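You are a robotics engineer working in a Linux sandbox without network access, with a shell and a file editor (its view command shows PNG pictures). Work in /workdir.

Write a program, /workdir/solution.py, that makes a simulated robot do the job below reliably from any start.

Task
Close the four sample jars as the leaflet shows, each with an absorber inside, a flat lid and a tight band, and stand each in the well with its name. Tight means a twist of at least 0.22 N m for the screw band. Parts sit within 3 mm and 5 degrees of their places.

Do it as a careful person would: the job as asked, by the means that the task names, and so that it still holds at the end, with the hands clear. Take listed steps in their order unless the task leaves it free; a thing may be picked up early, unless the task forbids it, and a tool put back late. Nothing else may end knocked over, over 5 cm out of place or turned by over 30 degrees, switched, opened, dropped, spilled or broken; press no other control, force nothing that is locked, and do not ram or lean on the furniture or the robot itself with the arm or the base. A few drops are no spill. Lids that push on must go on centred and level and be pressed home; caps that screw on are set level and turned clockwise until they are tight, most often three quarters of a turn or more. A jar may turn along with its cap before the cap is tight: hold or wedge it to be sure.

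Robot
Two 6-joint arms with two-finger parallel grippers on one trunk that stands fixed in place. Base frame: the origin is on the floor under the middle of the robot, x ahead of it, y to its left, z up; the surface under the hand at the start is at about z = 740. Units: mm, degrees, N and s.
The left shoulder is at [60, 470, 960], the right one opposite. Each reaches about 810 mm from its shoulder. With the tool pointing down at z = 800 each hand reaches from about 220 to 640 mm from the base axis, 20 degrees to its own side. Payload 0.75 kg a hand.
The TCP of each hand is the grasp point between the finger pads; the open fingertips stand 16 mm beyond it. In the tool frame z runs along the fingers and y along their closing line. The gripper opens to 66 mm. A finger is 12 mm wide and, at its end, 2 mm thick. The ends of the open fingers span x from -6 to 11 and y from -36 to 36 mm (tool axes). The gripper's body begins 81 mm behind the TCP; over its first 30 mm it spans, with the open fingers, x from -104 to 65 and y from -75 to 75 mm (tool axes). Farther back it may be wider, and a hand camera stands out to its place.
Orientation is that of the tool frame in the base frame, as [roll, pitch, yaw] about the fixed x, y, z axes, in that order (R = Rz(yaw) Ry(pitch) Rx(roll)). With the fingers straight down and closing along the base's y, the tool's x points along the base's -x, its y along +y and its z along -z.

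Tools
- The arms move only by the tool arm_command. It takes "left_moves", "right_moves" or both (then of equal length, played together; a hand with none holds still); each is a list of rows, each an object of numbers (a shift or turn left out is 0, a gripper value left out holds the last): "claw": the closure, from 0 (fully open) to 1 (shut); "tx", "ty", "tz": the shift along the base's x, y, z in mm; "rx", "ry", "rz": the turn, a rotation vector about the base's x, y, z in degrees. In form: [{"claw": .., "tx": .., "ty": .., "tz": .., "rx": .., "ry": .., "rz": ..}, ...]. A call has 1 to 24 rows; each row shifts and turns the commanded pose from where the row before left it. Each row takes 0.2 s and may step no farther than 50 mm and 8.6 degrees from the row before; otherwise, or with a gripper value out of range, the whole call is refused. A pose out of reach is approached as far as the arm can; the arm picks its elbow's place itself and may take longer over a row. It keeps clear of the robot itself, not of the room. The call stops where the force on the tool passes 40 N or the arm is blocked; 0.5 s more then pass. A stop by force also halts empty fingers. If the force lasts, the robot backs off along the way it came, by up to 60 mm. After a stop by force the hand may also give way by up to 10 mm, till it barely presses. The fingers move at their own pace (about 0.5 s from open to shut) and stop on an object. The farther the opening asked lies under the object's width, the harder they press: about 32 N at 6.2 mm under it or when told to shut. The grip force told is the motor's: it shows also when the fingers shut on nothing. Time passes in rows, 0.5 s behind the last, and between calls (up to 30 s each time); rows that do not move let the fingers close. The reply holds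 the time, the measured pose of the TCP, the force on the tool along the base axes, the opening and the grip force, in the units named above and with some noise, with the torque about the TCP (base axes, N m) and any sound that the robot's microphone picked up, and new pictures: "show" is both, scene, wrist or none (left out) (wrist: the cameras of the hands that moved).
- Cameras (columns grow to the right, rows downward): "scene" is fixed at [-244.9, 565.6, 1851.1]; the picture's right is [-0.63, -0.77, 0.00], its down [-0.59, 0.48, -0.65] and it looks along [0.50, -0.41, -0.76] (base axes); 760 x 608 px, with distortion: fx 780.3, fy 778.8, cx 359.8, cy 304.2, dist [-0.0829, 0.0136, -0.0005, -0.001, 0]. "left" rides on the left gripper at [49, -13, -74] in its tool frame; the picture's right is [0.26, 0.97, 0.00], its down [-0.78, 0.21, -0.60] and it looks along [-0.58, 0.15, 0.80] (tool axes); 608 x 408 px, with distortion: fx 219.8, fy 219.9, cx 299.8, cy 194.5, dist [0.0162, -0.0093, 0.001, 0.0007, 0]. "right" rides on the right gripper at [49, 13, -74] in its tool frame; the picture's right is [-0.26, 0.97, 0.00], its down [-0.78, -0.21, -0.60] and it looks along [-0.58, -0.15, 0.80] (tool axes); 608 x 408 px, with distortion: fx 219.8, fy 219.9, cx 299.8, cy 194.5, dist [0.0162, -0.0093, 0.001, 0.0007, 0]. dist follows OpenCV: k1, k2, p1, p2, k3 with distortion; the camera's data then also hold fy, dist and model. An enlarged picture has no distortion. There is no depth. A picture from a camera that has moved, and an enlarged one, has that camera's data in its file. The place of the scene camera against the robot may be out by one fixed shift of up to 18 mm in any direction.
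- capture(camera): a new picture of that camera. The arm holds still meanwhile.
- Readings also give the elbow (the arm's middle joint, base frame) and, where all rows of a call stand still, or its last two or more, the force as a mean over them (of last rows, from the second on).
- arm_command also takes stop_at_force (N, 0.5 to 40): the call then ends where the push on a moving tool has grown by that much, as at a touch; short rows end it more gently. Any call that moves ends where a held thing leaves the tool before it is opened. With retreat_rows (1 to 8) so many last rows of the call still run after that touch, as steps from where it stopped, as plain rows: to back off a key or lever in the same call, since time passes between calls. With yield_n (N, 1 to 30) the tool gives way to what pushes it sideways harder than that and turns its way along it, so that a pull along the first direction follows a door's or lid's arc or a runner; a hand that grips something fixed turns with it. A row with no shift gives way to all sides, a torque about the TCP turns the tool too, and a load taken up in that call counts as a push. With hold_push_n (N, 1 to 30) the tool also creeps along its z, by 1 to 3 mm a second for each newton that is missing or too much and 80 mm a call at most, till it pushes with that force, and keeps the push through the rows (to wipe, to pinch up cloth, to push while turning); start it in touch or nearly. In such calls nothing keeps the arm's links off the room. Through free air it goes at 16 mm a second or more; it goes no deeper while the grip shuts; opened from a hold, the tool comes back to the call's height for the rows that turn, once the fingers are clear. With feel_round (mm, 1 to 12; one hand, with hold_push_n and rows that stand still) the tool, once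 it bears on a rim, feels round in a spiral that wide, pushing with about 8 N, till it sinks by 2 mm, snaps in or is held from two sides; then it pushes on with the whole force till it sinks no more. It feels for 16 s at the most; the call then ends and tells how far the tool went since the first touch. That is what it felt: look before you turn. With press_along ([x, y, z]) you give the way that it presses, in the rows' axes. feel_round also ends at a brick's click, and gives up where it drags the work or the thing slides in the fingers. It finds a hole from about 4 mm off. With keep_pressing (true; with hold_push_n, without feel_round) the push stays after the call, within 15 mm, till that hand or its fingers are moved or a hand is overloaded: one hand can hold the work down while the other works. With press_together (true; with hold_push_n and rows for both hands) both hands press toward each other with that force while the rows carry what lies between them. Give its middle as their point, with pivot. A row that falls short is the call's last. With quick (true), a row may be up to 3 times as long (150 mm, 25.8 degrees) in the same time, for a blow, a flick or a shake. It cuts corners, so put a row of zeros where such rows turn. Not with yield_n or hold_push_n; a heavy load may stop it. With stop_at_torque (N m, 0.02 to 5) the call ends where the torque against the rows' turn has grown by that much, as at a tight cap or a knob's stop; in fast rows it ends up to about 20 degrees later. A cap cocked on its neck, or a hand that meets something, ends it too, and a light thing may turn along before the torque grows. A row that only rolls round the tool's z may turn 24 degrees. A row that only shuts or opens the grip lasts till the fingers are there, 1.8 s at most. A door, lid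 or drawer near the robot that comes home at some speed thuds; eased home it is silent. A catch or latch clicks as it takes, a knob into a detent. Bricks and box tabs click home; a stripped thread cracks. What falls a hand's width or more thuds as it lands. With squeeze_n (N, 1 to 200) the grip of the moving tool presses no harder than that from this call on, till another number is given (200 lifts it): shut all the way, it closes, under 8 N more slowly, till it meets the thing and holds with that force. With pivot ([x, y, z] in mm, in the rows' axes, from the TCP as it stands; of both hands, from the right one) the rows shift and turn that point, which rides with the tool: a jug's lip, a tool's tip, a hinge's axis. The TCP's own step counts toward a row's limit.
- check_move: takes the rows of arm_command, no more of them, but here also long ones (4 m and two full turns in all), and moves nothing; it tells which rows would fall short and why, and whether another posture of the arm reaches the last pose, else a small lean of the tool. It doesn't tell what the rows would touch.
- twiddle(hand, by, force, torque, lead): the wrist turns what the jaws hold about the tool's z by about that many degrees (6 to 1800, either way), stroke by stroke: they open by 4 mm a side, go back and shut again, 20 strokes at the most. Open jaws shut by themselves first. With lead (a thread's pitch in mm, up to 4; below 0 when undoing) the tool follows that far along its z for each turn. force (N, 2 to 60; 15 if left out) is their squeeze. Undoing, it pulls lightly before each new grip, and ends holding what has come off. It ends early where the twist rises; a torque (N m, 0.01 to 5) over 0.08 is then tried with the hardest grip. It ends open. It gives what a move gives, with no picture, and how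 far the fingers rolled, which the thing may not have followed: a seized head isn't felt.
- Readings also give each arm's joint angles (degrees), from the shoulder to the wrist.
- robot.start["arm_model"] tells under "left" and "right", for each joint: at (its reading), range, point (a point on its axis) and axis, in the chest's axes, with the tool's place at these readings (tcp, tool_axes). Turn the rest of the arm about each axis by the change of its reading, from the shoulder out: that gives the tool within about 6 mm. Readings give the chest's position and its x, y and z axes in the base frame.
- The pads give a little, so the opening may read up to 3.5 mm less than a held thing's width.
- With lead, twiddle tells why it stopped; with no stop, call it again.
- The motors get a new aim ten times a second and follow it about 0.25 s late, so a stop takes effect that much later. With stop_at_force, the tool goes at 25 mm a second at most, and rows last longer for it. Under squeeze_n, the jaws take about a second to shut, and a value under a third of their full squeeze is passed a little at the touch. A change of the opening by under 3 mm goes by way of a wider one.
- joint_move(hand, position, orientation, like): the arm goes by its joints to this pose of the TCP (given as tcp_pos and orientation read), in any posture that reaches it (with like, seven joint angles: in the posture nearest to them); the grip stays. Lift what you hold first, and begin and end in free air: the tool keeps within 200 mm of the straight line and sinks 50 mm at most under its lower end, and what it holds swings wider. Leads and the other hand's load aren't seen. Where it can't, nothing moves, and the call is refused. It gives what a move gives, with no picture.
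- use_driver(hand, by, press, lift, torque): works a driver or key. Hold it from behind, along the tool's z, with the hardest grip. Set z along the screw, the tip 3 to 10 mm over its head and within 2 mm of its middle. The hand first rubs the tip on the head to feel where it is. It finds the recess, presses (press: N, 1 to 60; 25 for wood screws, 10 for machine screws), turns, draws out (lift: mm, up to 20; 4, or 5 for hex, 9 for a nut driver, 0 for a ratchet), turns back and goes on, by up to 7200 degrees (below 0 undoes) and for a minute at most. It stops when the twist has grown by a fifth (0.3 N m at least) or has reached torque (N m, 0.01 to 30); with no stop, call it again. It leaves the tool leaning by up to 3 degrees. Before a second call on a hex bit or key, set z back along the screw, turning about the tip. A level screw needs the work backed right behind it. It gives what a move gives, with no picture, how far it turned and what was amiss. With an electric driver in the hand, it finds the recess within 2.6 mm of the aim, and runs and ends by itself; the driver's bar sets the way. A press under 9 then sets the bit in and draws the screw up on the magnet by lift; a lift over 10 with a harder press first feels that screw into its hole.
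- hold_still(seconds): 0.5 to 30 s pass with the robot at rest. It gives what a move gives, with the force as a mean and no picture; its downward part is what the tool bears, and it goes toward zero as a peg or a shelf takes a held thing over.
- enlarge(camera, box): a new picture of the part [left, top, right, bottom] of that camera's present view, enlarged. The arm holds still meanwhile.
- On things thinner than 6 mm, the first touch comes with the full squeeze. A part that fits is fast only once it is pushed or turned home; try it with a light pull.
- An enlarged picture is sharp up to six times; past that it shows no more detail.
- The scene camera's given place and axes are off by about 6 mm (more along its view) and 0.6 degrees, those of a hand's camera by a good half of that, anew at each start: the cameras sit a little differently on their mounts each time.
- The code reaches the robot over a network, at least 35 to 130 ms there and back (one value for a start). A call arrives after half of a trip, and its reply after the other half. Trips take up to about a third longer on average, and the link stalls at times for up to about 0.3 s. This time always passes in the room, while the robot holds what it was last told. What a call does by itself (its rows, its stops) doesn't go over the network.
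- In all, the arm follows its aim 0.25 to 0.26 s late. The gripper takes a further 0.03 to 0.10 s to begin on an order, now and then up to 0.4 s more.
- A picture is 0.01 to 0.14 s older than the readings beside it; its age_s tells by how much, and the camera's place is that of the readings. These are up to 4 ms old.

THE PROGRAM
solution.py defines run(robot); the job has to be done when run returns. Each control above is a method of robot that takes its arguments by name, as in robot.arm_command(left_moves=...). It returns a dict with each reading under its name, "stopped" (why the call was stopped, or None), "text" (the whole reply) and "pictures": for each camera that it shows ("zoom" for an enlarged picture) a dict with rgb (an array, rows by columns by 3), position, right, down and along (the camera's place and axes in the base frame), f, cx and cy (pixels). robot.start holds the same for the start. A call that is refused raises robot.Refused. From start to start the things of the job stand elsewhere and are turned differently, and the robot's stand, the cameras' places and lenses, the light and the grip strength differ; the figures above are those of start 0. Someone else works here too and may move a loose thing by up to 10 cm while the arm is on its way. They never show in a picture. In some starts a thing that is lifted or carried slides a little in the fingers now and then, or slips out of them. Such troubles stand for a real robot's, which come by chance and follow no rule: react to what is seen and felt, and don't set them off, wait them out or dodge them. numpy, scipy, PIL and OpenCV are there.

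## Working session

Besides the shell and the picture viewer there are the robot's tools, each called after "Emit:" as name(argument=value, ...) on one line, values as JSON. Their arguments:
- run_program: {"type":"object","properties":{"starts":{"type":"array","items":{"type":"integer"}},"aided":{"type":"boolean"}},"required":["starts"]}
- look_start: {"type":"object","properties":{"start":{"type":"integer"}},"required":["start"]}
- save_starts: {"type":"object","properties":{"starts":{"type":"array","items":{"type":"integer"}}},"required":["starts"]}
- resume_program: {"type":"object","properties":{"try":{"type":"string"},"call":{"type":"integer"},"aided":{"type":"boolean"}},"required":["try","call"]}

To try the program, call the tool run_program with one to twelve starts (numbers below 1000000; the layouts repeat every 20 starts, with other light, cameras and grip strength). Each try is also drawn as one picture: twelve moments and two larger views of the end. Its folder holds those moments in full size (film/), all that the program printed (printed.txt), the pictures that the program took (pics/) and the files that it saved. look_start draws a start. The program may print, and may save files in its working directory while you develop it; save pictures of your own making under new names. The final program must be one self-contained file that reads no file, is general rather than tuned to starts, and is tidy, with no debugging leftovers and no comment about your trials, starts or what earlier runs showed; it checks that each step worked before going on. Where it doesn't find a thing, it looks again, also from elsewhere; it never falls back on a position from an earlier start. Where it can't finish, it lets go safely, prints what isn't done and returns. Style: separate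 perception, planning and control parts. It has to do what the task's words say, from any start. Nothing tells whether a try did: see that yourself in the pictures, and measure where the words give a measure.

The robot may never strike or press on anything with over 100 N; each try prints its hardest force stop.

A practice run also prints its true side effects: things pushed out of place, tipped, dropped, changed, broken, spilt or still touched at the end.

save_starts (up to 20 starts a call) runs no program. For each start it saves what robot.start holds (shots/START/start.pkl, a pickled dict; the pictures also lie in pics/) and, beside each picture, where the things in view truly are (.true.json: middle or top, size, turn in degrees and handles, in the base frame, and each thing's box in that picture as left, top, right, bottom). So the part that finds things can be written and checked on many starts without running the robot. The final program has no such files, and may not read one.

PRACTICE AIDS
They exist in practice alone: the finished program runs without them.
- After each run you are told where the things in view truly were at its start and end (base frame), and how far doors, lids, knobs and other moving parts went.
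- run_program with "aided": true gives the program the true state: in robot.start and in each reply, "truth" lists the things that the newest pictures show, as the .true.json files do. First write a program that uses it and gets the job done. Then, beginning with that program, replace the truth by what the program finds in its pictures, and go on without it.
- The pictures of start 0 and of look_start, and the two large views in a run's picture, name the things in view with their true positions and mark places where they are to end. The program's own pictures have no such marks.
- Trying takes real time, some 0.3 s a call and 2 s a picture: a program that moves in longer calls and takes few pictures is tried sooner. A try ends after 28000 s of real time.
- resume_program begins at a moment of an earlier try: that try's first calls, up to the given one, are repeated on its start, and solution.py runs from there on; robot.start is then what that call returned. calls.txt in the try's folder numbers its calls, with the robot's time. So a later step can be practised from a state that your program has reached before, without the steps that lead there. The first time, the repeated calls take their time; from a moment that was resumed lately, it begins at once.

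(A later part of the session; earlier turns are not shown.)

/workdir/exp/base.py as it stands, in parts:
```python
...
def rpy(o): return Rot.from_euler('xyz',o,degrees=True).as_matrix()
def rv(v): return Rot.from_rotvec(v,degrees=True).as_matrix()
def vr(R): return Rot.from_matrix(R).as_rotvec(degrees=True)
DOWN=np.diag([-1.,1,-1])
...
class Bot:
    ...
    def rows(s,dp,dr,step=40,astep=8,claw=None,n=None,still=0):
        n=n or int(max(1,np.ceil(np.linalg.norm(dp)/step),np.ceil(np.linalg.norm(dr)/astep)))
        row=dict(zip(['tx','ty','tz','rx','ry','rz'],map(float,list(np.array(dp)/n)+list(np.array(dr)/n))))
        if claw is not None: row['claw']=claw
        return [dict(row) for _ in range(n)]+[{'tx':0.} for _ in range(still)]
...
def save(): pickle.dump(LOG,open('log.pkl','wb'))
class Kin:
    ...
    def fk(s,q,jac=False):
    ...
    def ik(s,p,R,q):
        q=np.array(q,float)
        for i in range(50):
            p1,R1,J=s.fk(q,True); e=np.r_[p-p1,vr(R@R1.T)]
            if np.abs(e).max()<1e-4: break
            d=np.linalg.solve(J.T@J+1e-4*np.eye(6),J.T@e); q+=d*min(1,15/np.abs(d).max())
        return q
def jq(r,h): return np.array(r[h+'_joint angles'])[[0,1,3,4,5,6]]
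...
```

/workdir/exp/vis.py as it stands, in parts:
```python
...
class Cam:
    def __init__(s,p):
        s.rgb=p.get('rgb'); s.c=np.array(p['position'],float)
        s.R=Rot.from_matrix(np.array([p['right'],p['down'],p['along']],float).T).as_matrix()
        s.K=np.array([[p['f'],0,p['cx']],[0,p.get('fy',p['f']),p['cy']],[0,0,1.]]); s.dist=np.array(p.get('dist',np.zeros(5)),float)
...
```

```bash
cd /workdir; cat > exp/fit.py <<'E'
class View:
    "picture with intrinsics; points are in the camera frame"
    def __init__(s,p):
        s.rgb=p['rgb']; s.h,s.w=s.rgb.shape[:2]
        s.f=np.array([p['f'],p.get('fy',p['f'])]); s.c=np.array([p['cx'],p['cy']]); s.dist=np.array(p.get('dist',np.zeros(5)),float)
        s.pos=np.array(p['position'],float); s.R=Rot.from_matrix(np.array([p['right'],p['down'],p['along']],float).T).as_matrix()
        s.log=np.log(cv2.GaussianBlur(s.rgb.astype(np.float32),(0,0),0.7)+10)
    def proj(s,P):
        z=np.maximum(P[...,2],1e-3); x=P[...,0]/z; y=P[...,1]/z
        if s.dist.any():
            k1,k2,p1,p2,k3=s.dist; r2=np.minimum(x*x+y*y,3.2); g=1+r2*(k1+r2*(k2+r2*k3))
            x,y=x*g+2*p1*x*y+p2*(r2+2*x*x),y*g+p1*(r2+2*y*y)+2*p2*x*y
        return np.stack([x,y],-1)*s.f+s.c
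    def sample(s,img,uv,border=cv2.BORDER_REPLICATE):
        uv=np.clip(uv,-1e4,1e4).astype(np.float32)
        return cv2.remap(img,uv[...,0],uv[...,1],cv2.INTER_LINEAR,borderMode=border)
    def inside(s,uv,m=2): return (uv[...,0]>m)&(uv[...,1]>m)&(uv[...,0]<s.w-1-m)&(uv[...,1]<s.h-1-m)
def circle(c,r,n=60):
    a=np.arange(n)*2*np.pi/n; N=np.c_[np.cos(a),np.sin(a),0*a]
    return np.array(c)+r*N,N
def rectangle(c,w,h,gap=3.,corner=1.5):
    P=[];N=[]
    for n,half,length in(((1,0),w/2,h),((-1,0),w/2,h),((0,1),h/2,w),((0,-1),h/2,w)):
        n=np.array([*n,0.]); t=np.array([-n[1],n[0],0])
        for u in np.linspace(-length/2+corner,length/2-corner,max(2,int(length/gap))): P.append(c+n*half+t*u);N.append(n)
    return np.array(P),np.array(N)
WELL={'tomato':(-46,52),'spinach':(46,52),'pumpkin':(-46,-36),'beet':(46,-36)}
LABEL={'tomato':(0.15,-0.65,-0.35),'spinach':(-0.8,-0.1,-0.25),'pumpkin':(0.25,0.15,-0.4),'beet':(-0.55,-0.8,0.1)}
def holder_model(rw=29.,ly=-41.3,lw=56,lh=16):
    P=[];N=[];C=[];G=[]
    for i,(k,(x,y)) in enumerate(WELL.items()):
        p,n=circle((x,y,0),rw); P.append(p);N.append(n);C.append(np.tile(np.ones(3)/3**.5,(len(p),1)));G+=[i]*len(p)
        p,n=rectangle(np.array([x,y+ly,0]),lw,lh); c=-np.array(LABEL[k]); P.append(p);N.append(n);C.append(np.tile(c/np.linalg.norm(c),(len(p),1)));G+=[4+i]*len(p)
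    p,n=rectangle(np.zeros(3),180,190,5,10);P.append(p);N.append(n);C.append(np.zeros((len(p),3)));G+=[8]*len(p)
    return np.vstack(P),np.vstack(N),np.vstack(C),np.array(G)
def edges(v,Pc,Nc,Tc,C,reach):
    uv=v.proj(Pc); t=v.proj(Pc+0.1*Tc)-uv; t/=np.linalg.norm(t,axis=1)[:,None]+1e-9
    n=np.c_[t[:,1],-t[:,0]]; n*=np.sign(((v.proj(Pc+0.1*Nc)-uv)*n).sum(1))[:,None]
    step=max(0.7,reach/14); k=int(np.ceil(reach/step))+2; o=np.arange(-k,k+1)*step
    prof=sum(v.sample(v.log,uv[:,None]+o[None,:,None]*n[:,None]+t[:,None]*d) for d in(-1.5,0,1.5))/3
    g=prof[:,2:]-prof[:,:-2]; o=o[1:-1]
    sc=np.where(C.any(1)[:,None],(g*C[:,None]).sum(2),np.linalg.norm(g,axis=2))
    pk=(sc[:,1:-1]>=sc[:,:-2])&(sc[:,1:-1]>=sc[:,2:])
    i=np.argmax(np.where(pk,sc[:,1:-1],0)*np.exp(-0.7*(o[1:-1]/reach)**2),1)+1; r=np.arange(len(i))
    a,b,c=sc[r,i-1],sc[r,i],sc[r,i+1]
    off=o[i]+step*np.clip(0.5*(a-c)/np.minimum(a-2*b+c,-1e-6),-.5,.5)
    hit=uv+off[:,None]*n
    dark=np.exp(prof).max(2).min(1)<0
    return hit,n,np.where(pk[r,i-1]&v.inside(uv)&v.inside(hit)&(Pc[:,2]>10),b,0)
def fitpose(v,model,R,t,reaches=(14,8,5,3,2)):
    P,N,C,G=model; T=np.cross([0,0,1.],N)
    for reach in reaches:
        hit,n,s=edges(v,P@R.T+t,N@R.T,T@R.T,C,reach)
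        w0=np.clip((s-0.03)/0.1,0,1)
        for it in range(6):
            X=P@R.T; Pc=X+t; e=((hit-v.proj(Pc))*n).sum(1)
            a=n*v.f/Pc[:,2:]; gP=np.c_[a,-(a*Pc[:,:2]).sum(1)/Pc[:,2]]
            J=np.c_[gP,np.cross(X,gP)*np.pi/180]
            sc=reach*0.5*0.75**it; w=w0/(1+(e/max(sc,.4))**2)**2
            H=J.T@(J*w[:,None])+1e-3*np.eye(6); d=np.linalg.solve(H,J.T@(w*e))
            t=t+d[:3]; R=rv(d[3:])@R
    return R,t,dict(e=e,w=w,hit=hit,n=n,inl=(np.abs(e)<1)&(w0>.3),cov=np.linalg.inv(H)*0.25,vis=v.inside(v.proj(Pc)))
def coarse_holder(v,Rw,cw,centre,yaws,span=170,px=2.):
    n=int(2*span/px)+1; g=(np.arange(n)-n//2)*px
    W=np.stack(np.broadcast_arrays(centre[0]+g[None],centre[1]+g[:,None],centre[2]),-1); Pc=(W-cw)@Rw
    uv=v.proj(Pc); im=v.sample(cv2.GaussianBlur(v.log,(0,0),max(.5,0.4*px*v.f[0]/np.linalg.norm(centre-cw))),uv); ok=v.inside(uv)&(Pc[...,2]>10)&(im.max(2)>np.log(60))
    ch=np.dstack([im[...,0]-im[...,1],im[...,1]-im[...,2]]); med=np.median(ch[ok],0); ch=np.where(ok[...,None],ch-med,0).astype(np.float32)
    m=int(100/px); u=(np.arange(2*m+1)-m)*px; best=(-9,)
    for yaw in yaws:
        c,s=np.cos(np.radians(yaw)),np.sin(np.radians(yaw)); x=c*u[None]+s*u[:,None]; y=-s*u[None]+c*u[:,None]
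        T=np.zeros((2*m+1,2*m+1,2),np.float32)
        for k,(a,b) in WELL.items():
            d=np.array(LABEL[k]); d=np.array([d[0]-d[1],d[1]-d[2]]); d/=np.linalg.norm(d)
            i=(np.abs(x-a)<28)&(np.abs(y-b+41.3)<8); o=(np.abs(x-a)<36)&(np.abs(y-b+41.3)<18)&~i
            T[i]+=d/i.sum(); T[o]-=d/o.sum()
        r=cv2.matchTemplate(ch,T,cv2.TM_CCORR); _,mx,_,(j,i)=cv2.minMaxLoc(r)
        if mx>best[0]: best=(mx,yaw,W[i+m,j+m])
    return best
E
cat > tmp/an4.py <<'E'
for f in('base','vis','fit'): exec(open(f'/workdir/exp/{f}.py').read())
np.set_printoptions(precision=2)
M=holder_model(); out=[]
for run in ('006_start1','006_start12','006_start5'):
    L=pickle.load(open(f'runs/{run}/log.pkl','rb')); st=L[0][2]; tr=st['truth'] if isinstance(st['truth'],list) else st['truth']['things']
    T=[t for t in tr if t['name']=='jar holder'][0]; H=np.array(T['centre'])+[0,0,13]; RH=rv([0,0,T['yaw']])
    for n,k,p in L:
        if n!='pic': continue
        v=View(p); h=k['cam']
        sc,yaw,c=coarse_holder(v,v.R,v.pos,H,T['yaw']+np.arange(-8,9,4))
        R,t,I=fitpose(v,M,v.R.T@rv([0,0,yaw]),v.R.T@(c-v.pos),(25,18,14,8,5,3,2))
        Rw=RH@R.T; cw=H-Rw@t
        Rt=rpy(p['state'][h+'_orientation']); pt=np.array(p['state'][h+'_tcp_pos'])
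        E=Rw@v.R.T; ptrue=cw+E@(pt-v.pos)
        ok=I['inl'].sum()>170
        if ok: out.append(dict(run=run,h=h,q=jq(p['state'],h),pt=pt,Rt=Rt,ptrue=ptrue,Rtrue=E@Rt,R=R,t=t,I=I,v=v,st=st,state=p['state'],H=H,RH=RH))
        if run!='006_start12': print(run[-2:],h[0],round(sc,2),I['inl'].sum(),I['vis'].sum(),jq(p['state'],h).round(),'dp',(ptrue-pt).round(1),'dr',vr(E).round(1),'sd',np.sqrt(np.diag(I['cov']))[[2,3]] if ok else 'BAD')
pickle.dump([{k:v for k,v in o.items() if k!='v'} for o in out],open('tmp/cal.pkl','wb'))
# residuals per group and direction
P,N,C,G=M
for g in range(9):
    A=[];b=[]
    for o in out:
        I=o['I']; m=(G==g)&(np.abs(I['e'])<2.5)&(I['w']>0)
        Pc=P@o['R'].T+o['t']; k=((o['v'].proj(Pc+N@o['R'].T)-o['v'].proj(Pc))*I['n']).sum(1)
        A.append((np.c_[N[:,:2],np.abs(N[:,:2])**2]*k[:,None])[m]); b.append(I['e'][m])
    print(g,np.linalg.lstsq(np.vstack(A),np.concatenate(b),rcond=None)[0])
E
time python tmp/an4.py
```

```text
t1 l 1.08 407 504 [42. 30. 72.  1. 79. 25.] dp [ 2.3 -2.1 -2.8] dr [-1.6  0.7  4.7] sd [0.06 0.07]
t1 l 1.03 475 511 [51. 14. 96.  1. 51. 35.] dp [ 4.  -1.  -0.7] dr [-2.3  2.1  4.6] sd [0.06 0.05]
t1 l 1.13 472 520 [ 50.  36.  66.   0.  80. -25.] dp [-0.5 -4.6 -2.7] dr [-1.5  0.6  4.7] sd [0.05 0.06]
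t1 l 0.93 455 510 [  41.   18.  111.   11.   33. -131.] dp [-2.4 -0.8 -1.7] dr [-2.3  1.2  5.4] sd [0.06 0.04]
t1 l 1.15 380 477 [38. 34. 58.  0. 90.  1.] dp [ 2.  -3.4 -2.7] dr [-1.6  0.5  4.4] sd [0.1  0.09]
t1 l 0.95 507 563 [ 42.  -4. 138.  45.   8. -79.] dp [ 4.1 -0.1  1.1] dr [-2.4  2.   5. ] sd [0.08 0.03]
t1 l 1.15 499 541 [49. 29. 70.  1. 83.  1.] dp [ 1.  -3.7 -2.8] dr [-1.5  0.8  4.6] sd [0.06 0.05]
t1 l 1.08 497 514 [ 56.  14.  89.  -3.  74. -55.] dp [-3.6 -4.2 -3.2] dr [-1.9  1.   4.6] sd [0.07 0.06]
t1 l 0.99 462 538 [ 44.  22.  88.   2.  68. -10.] dp [ 1.2 -3.9 -2.5] dr [-1.7  0.8  5. ] sd [0.07 0.04]
t1 l 0.85 482 512 [ 71. -13. 135. -48.  35. -28.] dp [-3.8 -1.5 -5. ] dr [-3.1  2.6  3.8] sd [0.13 0.04]
t1 l 1.03 457 507 [ 57.  30.  73.  -2.  76. -40.] dp [-2.2 -4.6 -3.1] dr [-1.7  0.8  4.7] sd [0.07 0.07]
t1 l 1.11 472 528 [ 43.  16.  92.  -1.  62. -15.] dp [ 1.1 -4.  -1.7] dr [-2.3  1.   4.8] sd [0.07 0.05]
t1 l 1.31 476 532 [ 45.  38.  48.  -3.  93. -88.] dp [-4.4 -3.9 -2.5] dr [-2.   0.4  4.1] sd [0.07 0.06]
t1 l 1.21 457 509 [ 44.  30.  72.   1.  74. -25.] dp [ 0.1 -4.2 -2. ] dr [-1.9  0.8  4.7] sd [0.06 0.06]
t1 l 1.06 415 518 [48. 41. 63.  2. 76. 53.] dp [ 2.6 -0.2 -2.6] dr [-1.5  1.   4.7] sd [0.05 0.06]
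t1 l 0.88 495 554 [ 51.  17.  97.   8.  57. -22.] dp [ 0.8 -4.6 -0.8] dr [-1.5  1.5  5. ] sd [0.05 0.04]
t1 l 0.76 474 557 [56. 18. 89. -3. 70. -9.] dp [-0.5 -4.5 -2.5] dr [-1.6  1.   4.8] sd [0.07 0.04]
t1 l 0.64 470 556 [59. 11. 98. -4. 62. -0.] dp [-0.  -4.5 -2.1] dr [-1.6  1.4  4.8] sd [0.07 0.04]
t1 l 1.11 440 509 [  46.   33.   73.   -3.   73. -109.] dp [-5.8 -2.6 -2.7] dr [-1.9  0.2  4.8] sd [0.05 0.06]
t1 l 0.55 473 572 [ 65.   8. 131. -70.  16.  84.] dp [ 1.7  0.4 -0.9] dr [-2.5  2.9  4.2] sd [0.08 0.02]
t1 l 1.23 461 516 [49. 41. 43.  4. 95. 21.] dp [ 2.  -2.6 -2. ] dr [-1.6  1.1  4.1] sd [0.07 0.07]
t1 l 1.03 434 511 [51. 28. 74.  2. 76. 54.] dp [ 2.6 -0.8 -2.4] dr [-1.5  1.2  4.7] sd [0.07 0.07]
t1 r 1.03 392 513 [56. 44. 45. -2. 84. 44.] dp [-3.   4.9  3.9] dr [ 2.3  1.2 -2.9] sd [0.1  0.07]
t1 r 1.06 370 477 [ 55.  50.  48.   0.  61. -64.] dp [-6.  -0.4  3.5] dr [ 2.8  2.  -2.9] sd [0.05 0.06]
t1 r 0.63 350 536 [63. 35. 61. -3. 79. 67.] dp [-2.4  5.5  4.5] dr [ 2.1  1.4 -3.1] sd [0.1  0.05]
t1 r 0.77 419 485 [  45.   25.   89.   22.   45. -141.] dp [-1.3 -3.1  3.6] dr [ 2.1  2.  -3.4] sd [0.1  0.05]
t1 r 1.11 434 506 [ 56.  46.  46.  -0.  81. -64.] dp [-7.   0.6  3.4] dr [ 2.3  1.6 -2.9] sd [0.08 0.06]
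t1 r 1.1 397 474 [ 60.  37.  63.   1.  63. -65.] dp [-6.7 -0.1  3.5] dr [ 2.5  1.9 -3.1] sd [0.08 0.06]
t1 r 1.11 404 478 [ 59.  38.  57.  -2.  79. -88.] dp [-7.1 -0.7  2.1] dr [ 2.3  1.5 -3. ] sd [0.09 0.06]
t1 r 1.04 390 494 [ 48.  11. 105.  30.  29.  20.] dp [1.3 1.2 8.5] dr [ 2.4  1.9 -3.6] sd [0.16 0.04]
t1 r 0.87 372 524 [56. 52. 38.  0. 89. 37.] dp [-3.3  5.3  3.9] dr [ 2.2  1.1 -3. ] sd [0.09 0.05]
t1 r 0.75 353 412 [ 59.  44.  52.  -7.  73. 166.] dp [-1.1 -0.7  3.8] dr [ 2.   1.2 -3. ] sd [0.07 0.11]
t1 r 0.4 240 274 [ 59.  44.  50.  -8.  75. 175.] dp [-1.7 -1.   3.8] dr [ 2.   1.2 -3. ] sd [0.13 0.16]
t1 r 0.56 324 367 [ 59.  44.  50.  -8.  75. 175.] dp [-1.8 -1.1  3.7] dr [ 2.   1.1 -2.9] sd [0.09 0.13]
t1 r 0.07 46 195 [ 62.  24.  69. -15.  77.  84.] dp [283.9 321.9 -88.3] dr [-58.   52.1 -21.8] sd BAD
t1 r 0.34 159 171 [ 58.  54.  12. -15. 113. 175.] dp [-8.8 -7.9 -7.8] dr [ 1.6  0.  -1.9] sd BAD
t1 r 0.28 169 184 [ 58.  55.  12. -15. 114. 175.] dp [-3.3 -4.1  3.5] dr [ 3.  -0.1 -1.9] sd BAD
t1 r 0.25 164 178 [ 58.  55.  12. -15. 114. 175.] dp [-3.5 -4.6  3.3] dr [ 3.1 -0.2 -2. ] sd BAD
t1 r 0.19 47 251 [ 58.  58.   5. -16. 116. 174.] dp [ -4.1 249.6 -33.7] dr [-47.4  -1.2   7.6] sd BAD
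t1 r 0.24 122 135 [ 58.  58.   8. -16. 117. 174.] dp [-2.  -9.2  0.1] dr [ 3.7  0.3 -1.8] sd BAD
t1 r 0.15 26 135 [ 58.  61.   8. -17. 118. 170.] dp [ 11.5 137.4   6.9] dr [-28.2   0.7   0.5] sd BAD
t1 r 0.12 12 201 [ 58.  61.   8. -16. 120. 174.] dp [136.  186.3 -52.2] dr [-44.9  33.2 -12.6] sd BAD
t1 r 0.01 2 58 [ 59.  61.   8. -19. 121. 165.] dp [-80.8 124.  -95.7] dr [-51.5 -45.9  44.9] sd BAD
t1 r 0.27 180 193 [ 58.  64.   8. -17. 114. 170.] dp [-1.5  0.1  3.6] dr [ 1.7  0.1 -1.9] sd [0.28 0.3 ]
t5 l 1.13 454 536 [43. 48. 45. -0. 81. 33.] dp [-1.5 -0.5  7. ] dr [0.  0.2 3.8] sd [0.06 0.05]
t5 l 0.99 485 572 [ 35.  13. 118.  33.  10. -66.] dp [-6.9  3.9  2.8] dr [-1.1  1.7  2.5] sd [0.09 0.03]
t5 l 1.13 504 572 [ 45.  35.  53.  -1.  92. -57.] dp [-0.7  3.3  6.5] dr [ 0.8 -0.3  3.8] sd [0.08 0.06]
t5 l 1.09 468 520 [ 35.  29.  86.  12.  38. -19.] dp [-5.   2.8  5.2] dr [-0.5  1.4  3.1] sd [0.05 0.04]
t5 l 1.24 491 551 [ 47.  36.  61.  -2.  78. -11.] dp [-2.7  1.7  6.2] dr [ 0.2 -0.   3.8] sd [0.08 0.05]
t5 l 0.97 455 536 [ 55.  26.  99. -53.  32.  19.] dp [-6.2  2.5  2.8] dr [-1.9  0.6  2.5] sd [0.08 0.04]
t5 l 0.79 447 555 [ 36.  41.  51.   2.  83. -44.] dp [-1.5  2.4  6.6] dr [0.6 0.5 3.8] sd [0.08 0.05]
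t5 l 1.19 459 572 [ 59.  30.  77. -18.  53.  57.] dp [-3.3  0.3  6. ] dr [-1.3  0.5  3. ] sd [0.09 0.04]
t5 l 1.08 469 560 [ 42.  42.  49.  -1.  89. -71.] dp [-0.2  3.5  7. ] dr [ 0.9 -0.1  3.8] sd [0.07 0.06]
t5 l 0.81 389 505 [ 50.  37.  82. -38.  32. 120.] dp [-4.  -0.6  6.3] dr [-2.2  0.3  2.3] sd [0.05 0.04]
t5 l 0.97 429 541 [ 42.  27.  76.   2.  74. -67.] dp [-1.2  4.5  5.9] dr [0.7 0.1 3.7] sd [0.08 0.05]
t5 l 1.15 475 537 [  36.   31.   88.   13.   41. -104.] dp [-2.1  6.1  4.8] dr [0.2 1.1 3.4] sd [0.07 0.04]
t5 l 1.2 496 562 [ 38.  47.  44.  -1.  85. -73.] dp [-0.1  3.4  6.8] dr [0.7 0.2 3.8] sd [0.06 0.05]
t5 l 1.2 480 567 [ 51.  18.  92. -22.  48. -23.] dp [-5.   3.3  3.7] dr [-1.1  0.3  3.2] sd [0.09 0.04]
t5 l 1.19 468 545 [ 46.  49.  46.   0.  82. -26.] dp [-1.9  2.3  6.6] dr [0.5 0.1 3.7] sd [0.05 0.06]
t5 l 1.14 403 467 [ 43.  44.  46.  -0.  83. 133.] dp [ 3.9 -0.1  7.4] dr [-0.  -0.1  3.8] sd [0.07 0.08]
t5 l 0.9 372 529 [37. 35. 66.  4. 76. 32.] dp [-1.2  0.   6.4] dr [0.2 0.2 3.7] sd [0.07 0.07]
t5 l 1.04 466 513 [38. 17. 95. 16. 37. 43.] dp [-3.5  1.7  5.5] dr [-1.   1.5  2.9] sd [0.09 0.04]
t5 l 0.93 410 492 [44. 40. 50.  1. 87. 83.] dp [ 1.7 -0.7  6.9] dr [-0.  -0.2  3.8] sd [0.08 0.07]
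t5 l 1.26 491 538 [ 45.   8. 109. -14.  31.  54.] dp [-4.9  0.7  4.7] dr [-1.6  1.   2.7] sd [0.1  0.04]
t5 l 1.18 487 547 [ 38.  48.  38.   0.  92. -93.] dp [1.2 3.8 6.6] dr [ 0.9 -0.   3.8] sd [0.07 0.06]
t5 l 0.74 380 436 [ 42.  35.  79. -13.  44.  82.] dp [-2.4 -1.   6.7] dr [-1.3  0.1  3.1] sd [0.06 0.06]
t5 r 0.87 342 557 [51. 46. 42. -1. 86. 53.] dp [-1.9  7.2  8.1] dr [4.  1.8 2.4] sd [0.1  0.05]
t5 r 1.1 473 572 [ 57.  25.  84. -24.  46.  45.] dp [-5.7  1.8  4.4] dr [2.3 1.6 1. ] sd [0.12 0.04]
t5 r 0.81 390 564 [46. 40. 50.  1. 84. 34.] dp [-3.1  6.8  7.7] dr [4.5 1.2 2.2] sd [0.13 0.06]
t5 r 1.1 427 491 [ 57.  42.  72. -34.  39. -68.] dp [-6.2 -8.9 -0.5] dr [2.1 1.9 0.6] sd [0.07 0.05]
t5 r 0.93 384 487 [ 52.  44.  43.  -2.  86. -48.] dp [-9.2  1.8  6.5] dr [4.2 2.  2.4] sd [0.11 0.06]
t5 r 0.71 408 552 [ 36.  42.  55.  13.  59. -81.] dp [-3.2 -4.2  9.5] dr [ 4.2 -0.2  1. ] sd [0.08 0.04]
t5 r 0.95 428 489 [ 49.  44.  44.  -3.  86. -76.] dp [-8.5 -0.7  5.3] dr [4.4 1.9 2.5] sd [0.11 0.05]
t5 r 1.07 466 552 [ 55.  37.  65. -11.  63. -18.] dp [-8.8  2.2  3.5] dr [3.3 1.8 1.5] sd [0.11 0.05]
t5 r 0.89 354 561 [50. 45. 42. -1. 88. 51.] dp [-2.2  7.5  7.9] dr [4.  1.7 2.5] sd [0.11 0.06]
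t5 r 0.54 107 492 [ 39.  37.  67.  16.  50. -28.] dp [ 1.6 10.4 -9.7] dr [ 6.1 -2.6 -0.3] sd BAD
t5 r 0.75 362 496 [ 50.  46.  45.   3.  84. -48.] dp [-8.3  1.7  7.9] dr [4.5 1.6 2.1] sd [0.1  0.06]
t5 r 0.59 392 456 [40. 39. 69. 24. 44. 17.] dp [ 4.2 -2.2 14.7] dr [ 3.8 -1.2 -0.5] sd [0.09 0.05]
t5 r 0.88 358 562 [51. 42. 49. -3. 83. 48.] dp [-2.9  7.8  7.6] dr [3.8 1.9 2.4] sd [0.11 0.06]
t5 r 0.7 144 567 [ 45.  32.  83.   4.  41. -22.] dp [ 3.3  3.4 -5.6] dr [ 6.  -1.3 -0.8] sd BAD
t5 r 0.8 424 501 [ 46.  47.  42.   4.  87. -73.] dp [-7.4 -0.5  7.8] dr [4.9 1.4 2.3] sd [0.1  0.04]
t5 r 0.9 456 518 [ 57.  33.  80. -12.  38.  96.] dp [ 2.5 -0.6  9.7] dr [2.5 1.1 0.3] sd [0.11 0.05]
t5 r 0.81 362 551 [48. 42. 47.  2. 84. 48.] dp [-1.8  6.3  8.6] dr [4.4 1.4 2.4] sd [0.12 0.06]
t5 r 0.78 439 572 [ 61.  36.  88. -36.  33.  13.] dp [-6.9 -2.4  1.3] dr [2.  1.8 0.1] sd [0.11 0.03]
t5 r 0.83 364 556 [50. 45. 39. -1. 91. 51.] dp [-2.4  7.3  7.6] dr [4.  1.7 2.8] sd [0.11 0.06]
t5 r 0.94 416 564 [ 54.  38.  77. -28.  36. -21.] dp [-7.3 -4.1  1.5] dr [2.3 1.2 0.5] sd [0.08 0.04]
t5 r 0.66 379 544 [41. 44. 44.  2. 86.  3.] dp [-4.4  5.8  7.9] dr [4.7 0.8 2.4] sd [0.12 0.06]
t5 r 0.63 116 523 [ 41.  39.  64.  19.  56. -52.] dp [-2.3  0.2 -1.5] dr [ 6.9 -2.  -1.8] sd BAD
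0 [-0.03  0.14 -0.14 -0.18]
1 [-0.01  0.18 -0.15 -0.21]
2 [-0.02  0.08 -0.16 -0.14]
3 [ 0.    0.17 -0.17 -0.17]
4 [-0.05 -0.12  0.09  0.08]
5 [-0.01 -0.04 -0.02 -0.02]
6 [-0.02 -0.1   0.45  0.33]
7 [ 0.03 -0.08 -0.01 -0.01]
8 [-0.02  0.06  0.03  0.07]
real	0m6.899s
user	0m6.589s
sys	0m0.480s
```

```bash
cd /workdir; cat > tmp/an5.py <<'E'
for f in('base','vis','fit'): exec(open(f'/workdir/exp/{f}.py').read())
from scipy.optimize import least_squares
np.set_printoptions(precision=2)
D=pickle.load(open('tmp/cal.pkl','rb'))
def grav(K,q):
    "gravity torque proxy per joint (N m)"
    R=np.eye(3); t=np.zeros(3); A=[];P=[]
    for a,p,d in zip(K.ax,K.pt,q-K.q0):
        A.append(R@a);P.append(R@p+t); Rj=rv(a*d); t=t+R@(p-Rj@p); R=R@Rj
    tip=R@K.p0+t; Rt=R@K.R0
    ms=[(0.8,(P[1]+2*P[2])/3,1),(0.35,(2*P[2]+P[3])/3,2),(0.4,(P[3]+P[4])/2,3),(0.15,P[4]+0.25*(tip-P[4]),4),(0.7,tip-110*Rt[:,2]-15*Rt[:,0],5)]
    return np.array([sum(np.dot(A[j],np.cross(c-P[j],[0,0,-9.81e-3*m])) for m,c,l in ms if l>=j) for j in range(6)])
for run in ('006_start1','006_start12','006_start5'):
  for h in('left','right'):
    d=[o for o in D if o['run']==run and o['h']==h and o['I']['inl'].sum()>300]
    K=Kin(d[0]['st'],h)
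    for o in d: o['qm']=K.ik(o['pt'],o['Rt'],o['q']); o['g']=grav(K,o['qm'])
    def res(x,use):
        r=[]
        for o in d:
            p,R=K.fk(o['qm']+x[:6]+x[18:24]*o['g'])
            p=p+R@x[6:9]; R=R@rv(x[9:12]); B=rv(x[15:18]); p=o['H']+B@(p-o['H'])+x[12:15]; R=B@R
            r.append(np.r_[(p-o['ptrue'])/0.3,vr(R@o['Rtrue'].T)/0.1])
        return np.r_[np.concatenate(r),x/use]
    for name,use in(('off+cam+yaw',np.r_[[3]*6,[3]*3,[.5]*3,1,1,.5,.01,.01,.5,[1e-3]*6]),('+flex',np.r_[[3]*6,[3]*3,[.5]*3,1,1,.5,.01,.01,.5,[1]*6]),('+base',np.r_[[3]*6,[3]*3,[.5]*3,5,5,5,1,1,1,[1]*6])):
        s=least_squares(res,np.zeros(24),args=(use,)); r=s.fun[:-24].reshape(-1,6)*[.3,.3,.3,.1,.1,.1]
        print(run,h,len(d),name,'rms',r.std(0))
        if name!='off+cam+yaw': print('    off',s.x[:6],'cam',s.x[6:12],'base',s.x[12:18],'flex',s.x[18:])
E
python tmp/an5.py
```

```text
006_start1 left 22 off+cam+yaw rms [0.25 0.24 0.16 0.09 0.08 0.05]
006_start1 left 22 +flex rms [0.25 0.24 0.16 0.08 0.07 0.04]
    off [-0.49 -0.15  0.26  1.76 -0.85  3.74] cam [-4.14 -0.21  3.3  -0.12  0.17 -0.1 ] base [-1.84  2.09 -0.25 -0.   -0.   -0.05] flex [ 0.   -0.01 -0.01 -0.35  0.06  0.78]
006_start1 left 22 +base rms [0.25 0.24 0.16 0.08 0.07 0.04]
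    off [-0.46  0.24  0.14  1.77 -0.85  3.78] cam [-4.17 -0.22  3.13 -0.11  0.17 -0.1 ] base [-1.21  1.81  2.38 -0.21 -0.2  -0.06] flex [ 0.   -0.01 -0.   -0.19  0.08  0.67]
006_start1 right 11 off+cam+yaw rms [0.31 0.22 0.41 0.11 0.14 0.05]
006_start1 right 11 +flex rms [0.32 0.21 0.41 0.11 0.14 0.05]
    off [-0.32  0.07 -0.27  1.98 -0.69  2.35] cam [-0.94  3.61 -1.88 -0.12 -0.22  0.07] base [-2.26 -3.41 -0.44  0.   -0.   -0.17] flex [ 0.   -0.01 -0.03 -0.13 -0.   -0.05]
006_start1 right 11 +base rms [0.3  0.19 0.39 0.11 0.13 0.04]
    off [-0.28  0.5  -0.77  1.8  -0.55  2.27] cam [-0.9   3.6  -2.87 -0.12 -0.2   0.06] base [-2.68 -3.05  0.87  0.27  0.07 -0.3 ] flex [ 0.   -0.01  0.03 -0.25 -0.29 -0.06]
006_start12 left 10 off+cam+yaw rms [0.29 0.24 0.28 0.09 0.06 0.06]
006_start12 left 10 +flex rms [0.26 0.25 0.24 0.09 0.07 0.06]
    off [ 2.1   0.67 -0.75 -5.65 -0.41 -4.1 ] cam [-2.1   2.17  6.91 -0.34  0.1   0.11] base [ 0.73 -1.06 -0.66  0.   -0.01  0.24] flex [ 0.   -0.04  0.15  0.59 -0.02 -0.11]
006_start12 left 10 +base rms [0.22 0.1  0.18 0.07 0.07 0.04]
    off [ 1.97  0.25 -0.12 -5.58 -0.35 -4.02] cam [-2.07  2.18  7.37 -0.22  0.13  0.11] base [ 1.28 -2.59 -0.16  0.02 -0.29  0.05] flex [-0.   -0.01  0.03  0.13  0.07  0.15]
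006_start12 right 13 off+cam+yaw rms [0.39 0.45 0.73 0.11 0.09 0.1 ]
006_start12 right 13 +flex rms [0.39 0.43 0.67 0.11 0.07 0.1 ]
    off [-0.5   0.25 -1.85  2.78 -1.01 -4.14] cam [-4.92 -0.9   2.22 -0.36  0.15 -0.11] base [-2.33 -3.12 -0.46  0.01  0.02 -0.21] flex [ 0.   -0.05  0.43  0.57 -0.41  0.64]
006_start12 right 13 +base rms [0.23 0.13 0.19 0.04 0.05 0.03]
    off [-0.35 -0.78 -0.32  2.29 -1.12 -4.33] cam [-3.84 -0.76  3.88 -0.21  0.22 -0.12] base [-3.39 -2.46 -3.6   0.14  0.8  -0.58] flex [ 0.   -0.01  0.09  0.11 -0.05  0.32]
006_start5 left 22 off+cam+yaw rms [0.34 0.26 0.26 0.06 0.11 0.05]
006_start5 left 22 +flex rms [0.35 0.25 0.24 0.07 0.1  0.05]
    off [ 0.04 -0.4   0.52 -0.64 -0.15  3.73] cam [ 1.79 -2.3  -6.92  0.27  0.21 -0.1 ] base [ 1.59 -1.39 -0.26  0.   -0.    0.03] flex [ 0.   -0.    0.06 -0.02 -0.23 -0.1 ]
006_start5 left 22 +base rms [0.35 0.26 0.24 0.07 0.1  0.04]
    off [ 0.02 -0.55  0.57 -0.62 -0.11  3.74] cam [ 1.8  -2.32 -7.14  0.27  0.22 -0.1 ] base [ 1.77 -1.56 -1.08  0.03 -0.01  0.01] flex [-0.    0.01  0.05 -0.03 -0.27 -0.07]
006_start5 right 19 off+cam+yaw rms [0.3  0.31 0.35 0.1  0.12 0.06]
006_start5 right 19 +flex rms [0.3  0.3  0.35 0.1  0.1  0.06]
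    off [-1.27 -0.34 -0.6   4.6  -1.62 -3.67] cam [-1.03  5.44 -4.07  0.09 -0.19 -0.1 ] base [-3.79 -4.16 -0.82  0.01 -0.   -0.12] flex [-0.   -0.    0.2  -0.26 -0.58 -0.88]
006_start5 right 19 +base rms [0.3  0.29 0.33 0.09 0.1  0.06]
    off [-1.24  0.14 -0.56  4.58 -1.51 -3.63] cam [-1.11  5.44 -4.62  0.09 -0.19 -0.1 ] base [-2.51 -2.87  4.61  0.42 -0.35 -0.11] flex [-0.    0.    0.17 -0.01 -0.6  -0.74]
```

```bash
cd /workdir; cat > tmp/an6.py <<'E'
for f in('base','vis','fit'): exec(open(f'/workdir/exp/{f}.py').read())
np.set_printoptions(precision=1)
def polyfit(v,pts):
    "refine a polyline of image points on the finger silhouette; finger is dark"
    for reach in (5,2.5,1.5):
        lines=[]
        for a,b in zip(pts[:-1],pts[1:]):
            L=np.linalg.norm(b-a); t=(b-a)/L; n=np.array([t[1],-t[0]]); u=np.linspace(min(2.5,L*.25),L-min(2.5,L*.25),max(6,int(L)))
            o=np.arange(-reach,reach+.01,.1); uv=a+u[:,None,None]*t+o[None,:,None]*n
            g=cv2.GaussianBlur(v.rgb.astype(np.float32).mean(2),(0,0),.6)
            pr=v.sample(g,uv+.5*n)-v.sample(g,uv-.5*n); i=np.argmax(np.abs(pr),1); P=uv[np.arange(len(u)),i]
            l=cv2.fitLine(P.astype(np.float32),cv2.DIST_HUBER,0.3,.01,.01)[:,0]; lines.append((l[2:],l[:2]))
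        new=[pts[0]]+[None]*(len(pts)-2)+[pts[-1]]
        for i in range(1,len(pts)-1):
            (p,d),(q,e)=lines[i-1],lines[i]; s=np.linalg.solve(np.c_[d,-e],q-p); new[i]=p+s[0]*d
        for i,(p,d) in((0,lines[0]),(-1,lines[-1])): new[i]=p+d*np.dot(pts[i]-p,d)
        pts=np.array(new,float)
    return pts
def tips(v,h):
    g=v.rgb.max(2); m=cv2.morphologyEx((g<58).astype(np.uint8),cv2.MORPH_OPEN,np.ones((3,3)))
    n,lab=cv2.connectedComponents(m); out=[]
    tpl={'left':[np.array([[-45,2],[0,0],[0,19],[-25,62]]),np.array([[45,26],[0,0],[-8,15],[3,62]])],'right':[np.array([[-45,26],[0,0],[8,15],[-3,62]]),np.array([[45,2],[0,0],[0,19],[25,62]])]}[h]
    for side,(seed,T) in enumerate(zip(((110,380),(520,380)),tpl)):
        best=(-1e9,)
        c0={'left':[(226,125),(378,163)],'right':[(219,167),(364,130)]}[h][side]
        K=np.zeros((101,101),np.float32); poly=(T+50).astype(np.int32); cv2.fillPoly(K,[poly],1)
        K=np.where(K>0,1,-1).astype(np.float32); yy,xx=np.mgrid[-50:51,-50:51]; K*=(np.hypot(xx,yy-8)<30); K-=K.mean()
        r=cv2.filter2D(-np.minimum(g,90).astype(np.float32),-1,K); w=r[c0[1]-30:c0[1]+30,c0[0]-30:c0[0]+30]; i,j=np.unravel_index(w.argmax(),w.shape)
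        out.append(polyfit(v,T+np.array([c0[0]-30+j,c0[1]-30+i],float)))
    return out
res={'left':[],'right':[]}
for s in range(20):
    st=pickle.load(open(f'shots/{s}/start.pkl','rb'))
    for h in('left','right'):
        v=View(st['pictures'][h]); T=tips(v,h); c=Cam(st['pictures'][h]); Rt=rpy(st[h+'_orientation'])
        o=Rt.T@(c.c-st[h+'_tcp_pos']); row=[]
        for side,pts in enumerate(T):
            d=c.ray(pts)@Rt; y=(-33 if side==0 else 33)
            row.append(o+d*((y-o[1])/d[:,1])[:,None])
        res[h].append(np.array(row))
        if s in(1,5,12): print(s,h,o,np.array(T).reshape(-1,2)[[1,2,5,6]].ravel())
        if s==0: print(h,o,(Rt.T@c.R).round(4).tolist())
for h in res:
    r=np.array(res[h]); print(h); print(np.median(r,0).reshape(2,-1)); print(r.std(0).reshape(2,-1))
E
python tmp/an6.py; python - <<'E'
from PIL import Image
a=Image.open('/workdir/runs/005_start1/pics/024_zoom.png').point(lambda v:min(255,int(255*(v/255)**0.45)))
b=Image.open('/workdir/runs/005_start1/pics/023_right.png').point(lambda v:min(255,int(255*(v/255)**0.45)))
W=Image.new('RGB',(1216,408));W.paste(a,(0,0));W.paste(b,(608,0));W.save('/workdir/tmp/a.png')
E
```

```text
left [ 48.1 -13.5 -73.9] [[0.2574, -0.7756, -0.5763], [0.9663, 0.2066, 0.1536], [-0.0001, -0.5964, 0.8027]]
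right [ 49.1  12.4 -74. ] [[-0.2551, -0.7761, -0.5767], [0.9669, -0.2046, -0.1524], [0.0003, -0.5965, 0.8026]]
1 left [ 48.7 -12.  -74. ] [227.9 122.2 227.3 144.8 378.7 161.2 368.6 180. ]
1 right [ 48.2  13.4 -74. ] [218.5 164.7 228.3 182.6 361.4 128.3 363.2 150.8]
5 left [ 49.  -13.2 -73.9] [237.8 128.9 236.  149.4 372.6 163.6 363.5 180.1]
5 right [ 49.1  13.  -74. ] [216.8 161.4 226.4 179.3 356.  126.1 357.7 146.9]
12 left [ 48.2 -13.  -74.1] [218.7 130.  217.1 154.8 374.6 168.2 364.5 187.1]
12 right [ 48.2  12.7 -73.9] [222.  161.4 232.  180.7 375.5 122.9 375.5 145.7]
left
[[ 24.6 -33.  -28.1   9.1 -33.   14.5  -1.4 -33.   16.5  -4.  -33.  -13.6]
 [ 19.   33.  -18.4   8.2  33.   16.2  -2.5  33.   16.3  -7.6  33.   -9.9]]
[[ 1.9  0.   3.   4.8  0.  11.2  5.8  0.  11.1  5.5  0.   6.3]
 [ 1.6  0.   2.   2.5  0.   4.4  2.6  0.   4.4  2.6  0.   2.9]]
right
[[ 20.5 -33.  -19.3   9.9 -33.   14.5  -0.7 -33.   14.1  -5.8 -33.  -10.9]
 [ 24.7  33.  -27.4   8.7  33.   17.6  -1.6  33.   17.8  -4.3  33.  -12.4]]
[[ 2.2  0.   1.9  3.1  0.   4.3  3.4  0.   4.2  3.4  0.   2.9]
 [ 2.3  0.   3.   5.7  0.  12.9  7.1  0.  13.1  6.6  0.   7.6]]
```

View /workdir/tmp/a.png

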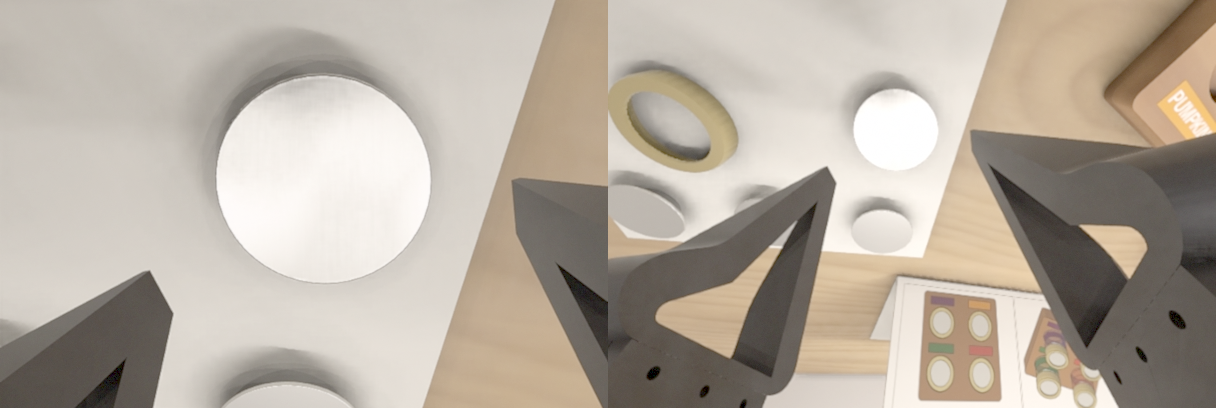

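```bash
cd /workdir; cat > tmp/an7.py <<'E'
src=open('/workdir/tmp/an6.py').read().split("res={")[0]; exec(src)
from scipy.optimize import least_squares
np.set_printoptions(precision=2)
cal={(1,'left'):[-4.14,-0.21,3.3,-0.12,0.17,-0.1],(1,'right'):[-0.94,3.61,-1.88,-0.12,-0.22,0.07],(12,'left'):[-2.1,2.17,7.1,-0.3,0.1,0.11],(12,'right'):[-3.84,-0.76,3.88,-0.21,0.22,-0.12],(5,'left'):[1.79,-2.3,-6.92,0.27,0.21,-0.1],(5,'right'):[-1.03,5.44,-4.07,0.09,-0.19,-0.1]}
# nominal mount from all logged pictures
acc={'left':[],'right':[]}
for run in ('006_start1','006_start12','006_start5'):
    for n,k,p in pickle.load(open(f'runs/{run}/log.pkl','rb')):
        if n=='pic':
            h=k['cam']; Rt=rpy(p['state'][h+'_orientation']); acc[h].append(np.r_[Rt.T@(p['position']-np.array(p['state'][h+'_tcp_pos'])),(Rt.T@np.array([p['right'],p['down'],p['along']]).T).ravel()])
nom={}
for h in acc:
    a=np.array(acc[h]); print(h,np.median(a,0).round(4).tolist(),a.std(0)[:4]); m=np.median(a,0); nom[h]=(m[:3],Rot.from_matrix(m[3:].reshape(3,3)).as_matrix())
obs=[]
for (s,h),c in cal.items():
    st=pickle.load(open(f'shots/{s}/start.pkl','rb')); v=View(st['pictures'][h]); T=tips(v,h)
    E=rv(c[3:]); obs.append((v,np.array(c[:3])+E@nom[h][0],E@nom[h][1],T,h))
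for name,k in (('near',1),('far',2)):
    def res(x): return np.concatenate([v.proj((np.array([x[0],sg*x[1],x[2]])-o)@R)-T[i][k] for v,o,R,T,h in obs for i,sg in enumerate((-1,1))])
    s=least_squares(res,[5,33,16.]); print(name,s.x,s.fun.std(),np.sqrt(np.diag(np.linalg.inv(s.jac.T@s.jac)))*s.fun.std()); print(s.fun.reshape(-1,4))
    s=least_squares(lambda x:res([x[0],33,x[1]]),[5,16.]); print(name,s.x,s.fun.std())
for name,k in (('near',0),('far',3)):
    def res(x):
        r=[]
        for v,o,R,T,h in obs:
            for i,sg in enumerate((-1,1)):
                a,b=v.proj((np.array([[x[0],sg*x[1],16],[x[2],sg*x[3],-10]])-o)@R); t=(b-a)/np.linalg.norm(b-a)
                r+=[np.cross(np.r_[t,0],np.r_[T[i][j]-a,0])[2] for j in (k,1 if k==0 else 2)]
        return np.array(r)
    s=least_squares(res,[5,33,5,33.]); print(name,'edge',s.x,s.fun.std())
E
python tmp/an7.py
```

```text
left [48.6797, -12.7343, -74.0925, 0.2564, -0.7757, -0.5765, 0.9666, 0.2058, 0.153, -0.0001, -0.5966, 0.8025] [0.39 0.38 0.19 0.  ]
right [48.6496, 12.9499, -73.9477, -0.2557, -0.7759, -0.5767, 0.9668, -0.2051, -0.1526, 0.0003, -0.5966, 0.8025] [0.24 0.34 0.74 0.  ]
near [ 8.65 33.37 16.91] 0.5839889228860442 [0.21 0.18 0.48]
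[[-0.63  0.44  0.72 -0.15]
 [ 0.56 -1.24 -0.44 -0.48]
 [-0.8  -0.19  0.21 -0.62]
 [-0.7   0.53 -0.83  0.74]
 [-0.29  0.1  -0.51 -0.64]
 [ 0.25  0.21 -0.07  1.05]]
near [ 9.04 16.  ] 0.6408148627306605
far [-1.29 32.99 16.14] 0.8023419340393771 [0.38 0.25 0.68]
[[-1.13  1.37  0.69 -0.04]
 [ 0.46 -1.4  -0.64 -1.23]
 [ 0.26 -1.28  0.15 -0.51]
 [-0.66  0.21  0.09  1.58]
 [-0.01  0.06 -0.23 -0.32]
 [ 0.12 -0.23 -0.08  1.61]]
far [-1.3  16.17] 0.8023368963636605
near edge [ 8.43 35.1  13.74 45.83] 0.689139066144937
far edge [ -1.9   33.25 -10.9   35.63] 0.401466227158705
```

```bash
cd /workdir; cat > tmp/an8.py <<'E'
exec(open('/workdir/tmp/an5.py').read().split("for run in")[0])
for run,hs in (('006_start5',('left','right')),('006_start1',('left',))):
  L=pickle.load(open(f'runs/{run}/log.pkl','rb')); st=L[0][2]
  for h in hs:
    K=Kin(st,h); p=np.array(st[h+'_tcp_pos']);R=DOWN; rows=[]; mount=[]
    for n,k,r in L:
        if n=='pic' and k['cam']==h:
            Rt=rpy(r['state'][h+'_orientation']); mount.append(np.r_[Rt.T@(r['position']-np.array(r['state'][h+'_tcp_pos'])),vr(Rt.T@np.array([r['right'],r['down'],r['along']]).T)])
        if n!='arm_command' or h+'_moves' not in k: continue
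        path=[(p,R)]
        for row in k[h+'_moves']:
            p=p+[row.get(a,0) for a in('tx','ty','tz')]; R=rv([row.get(a,0) for a in('rx','ry','rz')])@R; path.append((p,R))
        q=jq(r,h); qc=K.ik(p,R,q); qm=K.ik(np.array(r[h+'_tcp_pos']),rpy(r[h+'_orientation']),q)
        if len(path)<6 or h+'_mean force' not in r: continue
        vel=qc-K.ik(*path[-4],qc); J=K.fk(qm,True)[2]
        tau=J[:3].T@np.array(r[h+'_mean force'])*180/np.pi/1000+J[3:].T@np.array(r[h+'_ft_torque'])
        rows.append((qc-qm,vel,tau,grav(K,qm),qm))
    lag,vel,tau,g,qm=map(np.array,zip(*rows))
    print(run,h,'mount sd',np.array(mount).std(0))
    for j in range(6):
        m=np.abs(vel[:,j])>0.4; s=np.sign(vel[m,j])
        A=np.c_[np.ones(m.sum()),s,s*np.abs(g[m,j]),g[m,j]]
        c=np.linalg.lstsq(A[:,:2],lag[m,j],rcond=None)[0]; c2=np.linalg.lstsq(A,lag[m,j],rcond=1e-3)[0]; ct=np.polyfit(tau[:,j],lag[:,j],1)
        print(' j',j,m.sum(),'bias,dead',c,'res',(lag[m,j]-A[:,:2]@c).std().round(2),'| w/grav',c2,(lag[m,j]-A@c2).std().round(2),'| deg/Nm,bias',ct,(lag[:,j]-np.polyval(ct,tau[:,j])).std().round(2),'|tau|',np.abs(tau[m,j]).mean().round(2),'g',np.abs(g[:,j]).mean().round(1))
E
python tmp/an8.py
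```

```text
006_start5 left mount sd [0.41 0.3  0.14 0.07 0.07 0.03]
 j 0 20 bias,dead [0.16 0.17] res 0.33 | w/grav [0.16 0.17 0.   0.  ] 0.33 | deg/Nm,bias [-0.14  0.18] 0.35 |tau| 0.4 g 0.0
 j 1 18 bias,dead [-1.14  0.68] res 0.66 | w/grav [ 1.08 -0.68  0.21 -0.31] 0.61 | deg/Nm,bias [ 0.04 -1.12] 0.94 |tau| 1.77 g 8.1
 j 2 21 bias,dead [0.43 0.43] res 1.07 | w/grav [-17.9   19.28  -5.01   4.87] 0.91 | deg/Nm,bias [-0.04  0.36] 1.1 |tau| 4.76 g 3.7
 j 3 18 bias,dead [0.75 1.7 ] res 3.33 | w/grav [  0.6    0.91   0.4  -10.26] 3.08 | deg/Nm,bias [ 3.97 -0.02] 3.3 |tau| 0.14 g 0.1
 j 4 21 bias,dead [-1.53  0.45] res 1.08 | w/grav [-1.38  0.11  1.81  0.12] 1.07 | deg/Nm,bias [ 0.02 -1.42] 1.14 |tau| 3.09 g 0.2
 j 5 21 bias,dead [-0.14  1.4 ] res 3.13 | w/grav [-0.45  0.31 51.01 26.76] 2.85 | deg/Nm,bias [22.89 -0.05] 3.07 |tau| 0.05 g 0.0
006_start5 right mount sd [0.19 0.17 0.14 0.06 0.07 0.03]
 j 0 19 bias,dead [0.08 0.09] res 0.14 | w/grav [0.08 0.09 0.   0.  ] 0.14 | deg/Nm,bias [-0.02  0.07] 0.16 |tau| 0.37 g 0.0
 j 1 16 bias,dead [-0.69  0.97] res 0.55 | w/grav [ 6.73  8.31 -0.81 -0.82] 0.53 | deg/Nm,bias [ 0.65 -1.54] 0.61 |tau| 2.07 g 8.8
 j 2 20 bias,dead [-0.67  0.4 ] res 0.71 | w/grav [ 27.07 -24.6    6.5   -7.22] 0.64 | deg/Nm,bias [-0.08 -0.62] 0.67 |tau| 5.03 g 3.8
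 j 3 20 bias,dead [-0.42  0.23] res 0.58 | w/grav [-0.43  0.37 -0.81  0.64] 0.56 | deg/Nm,bias [ 1.71 -0.39] 0.56 |tau| 0.11 g 0.1
 j 4 21 bias,dead [-0.28  0.25] res 0.62 | w/grav [-2.25 -0.16  6.3  11.23] 0.48 | deg/Nm,bias [ 0.07 -0.33] 0.6 |tau| 3.77 g 0.2
 j 5 19 bias,dead [ 0.57 -0.13] res 0.56 | w/grav [  0.49   0.16  -1.09 -17.12] 0.37 | deg/Nm,bias [1.61 0.52] 0.55 |tau| 0.04 g 0.0
006_start1 left mount sd [0.24 0.39 0.15 0.05 0.04 0.05]
 j 0 13 bias,dead [0.35 0.3 ] res 0.72 | w/grav [0.35 0.3  0.   0.  ] 0.72 | deg/Nm,bias [-0.21  0.37] 0.75 |tau| 0.24 g 0.0
 j 1 18 bias,dead [-2.61  0.85] res 1.06 | w/grav [ 1.42  1.88 -0.08 -0.54] 0.96 | deg/Nm,bias [ 0.82 -3.31] 0.98 |tau| 1.34 g 7.3
 j 2 19 bias,dead [3.11 0.07] res 1.77 | w/grav [-27.71  20.42  -5.45   8.4 ] 1.46 | deg/Nm,bias [-0.04  3.13] 1.76 |tau| 5.32 g 3.6
 j 3 13 bias,dead [-0.97  1.67] res 5.19 | w/grav [ -1.79   1.03 -25.1  -55.59] 4.09 | deg/Nm,bias [11.73 -0.05] 4.21 |tau| 0.14 g 0.1
 j 4 19 bias,dead [-3.64  0.65] res 2.01 | w/grav [ -2.18   2.55 -28.84 -26.17] 1.47 | deg/Nm,bias [ 0.04 -3.63] 2.11 |tau| 3.46 g 0.1
 j 5 18 bias,dead [-0.25  1.88] res 4.38 | w/grav [  -0.22    0.62  379.86 -353.6 ] 4.1 | deg/Nm,bias [20.45  0.23] 4.43 |tau| 0.06 g 0.0
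```

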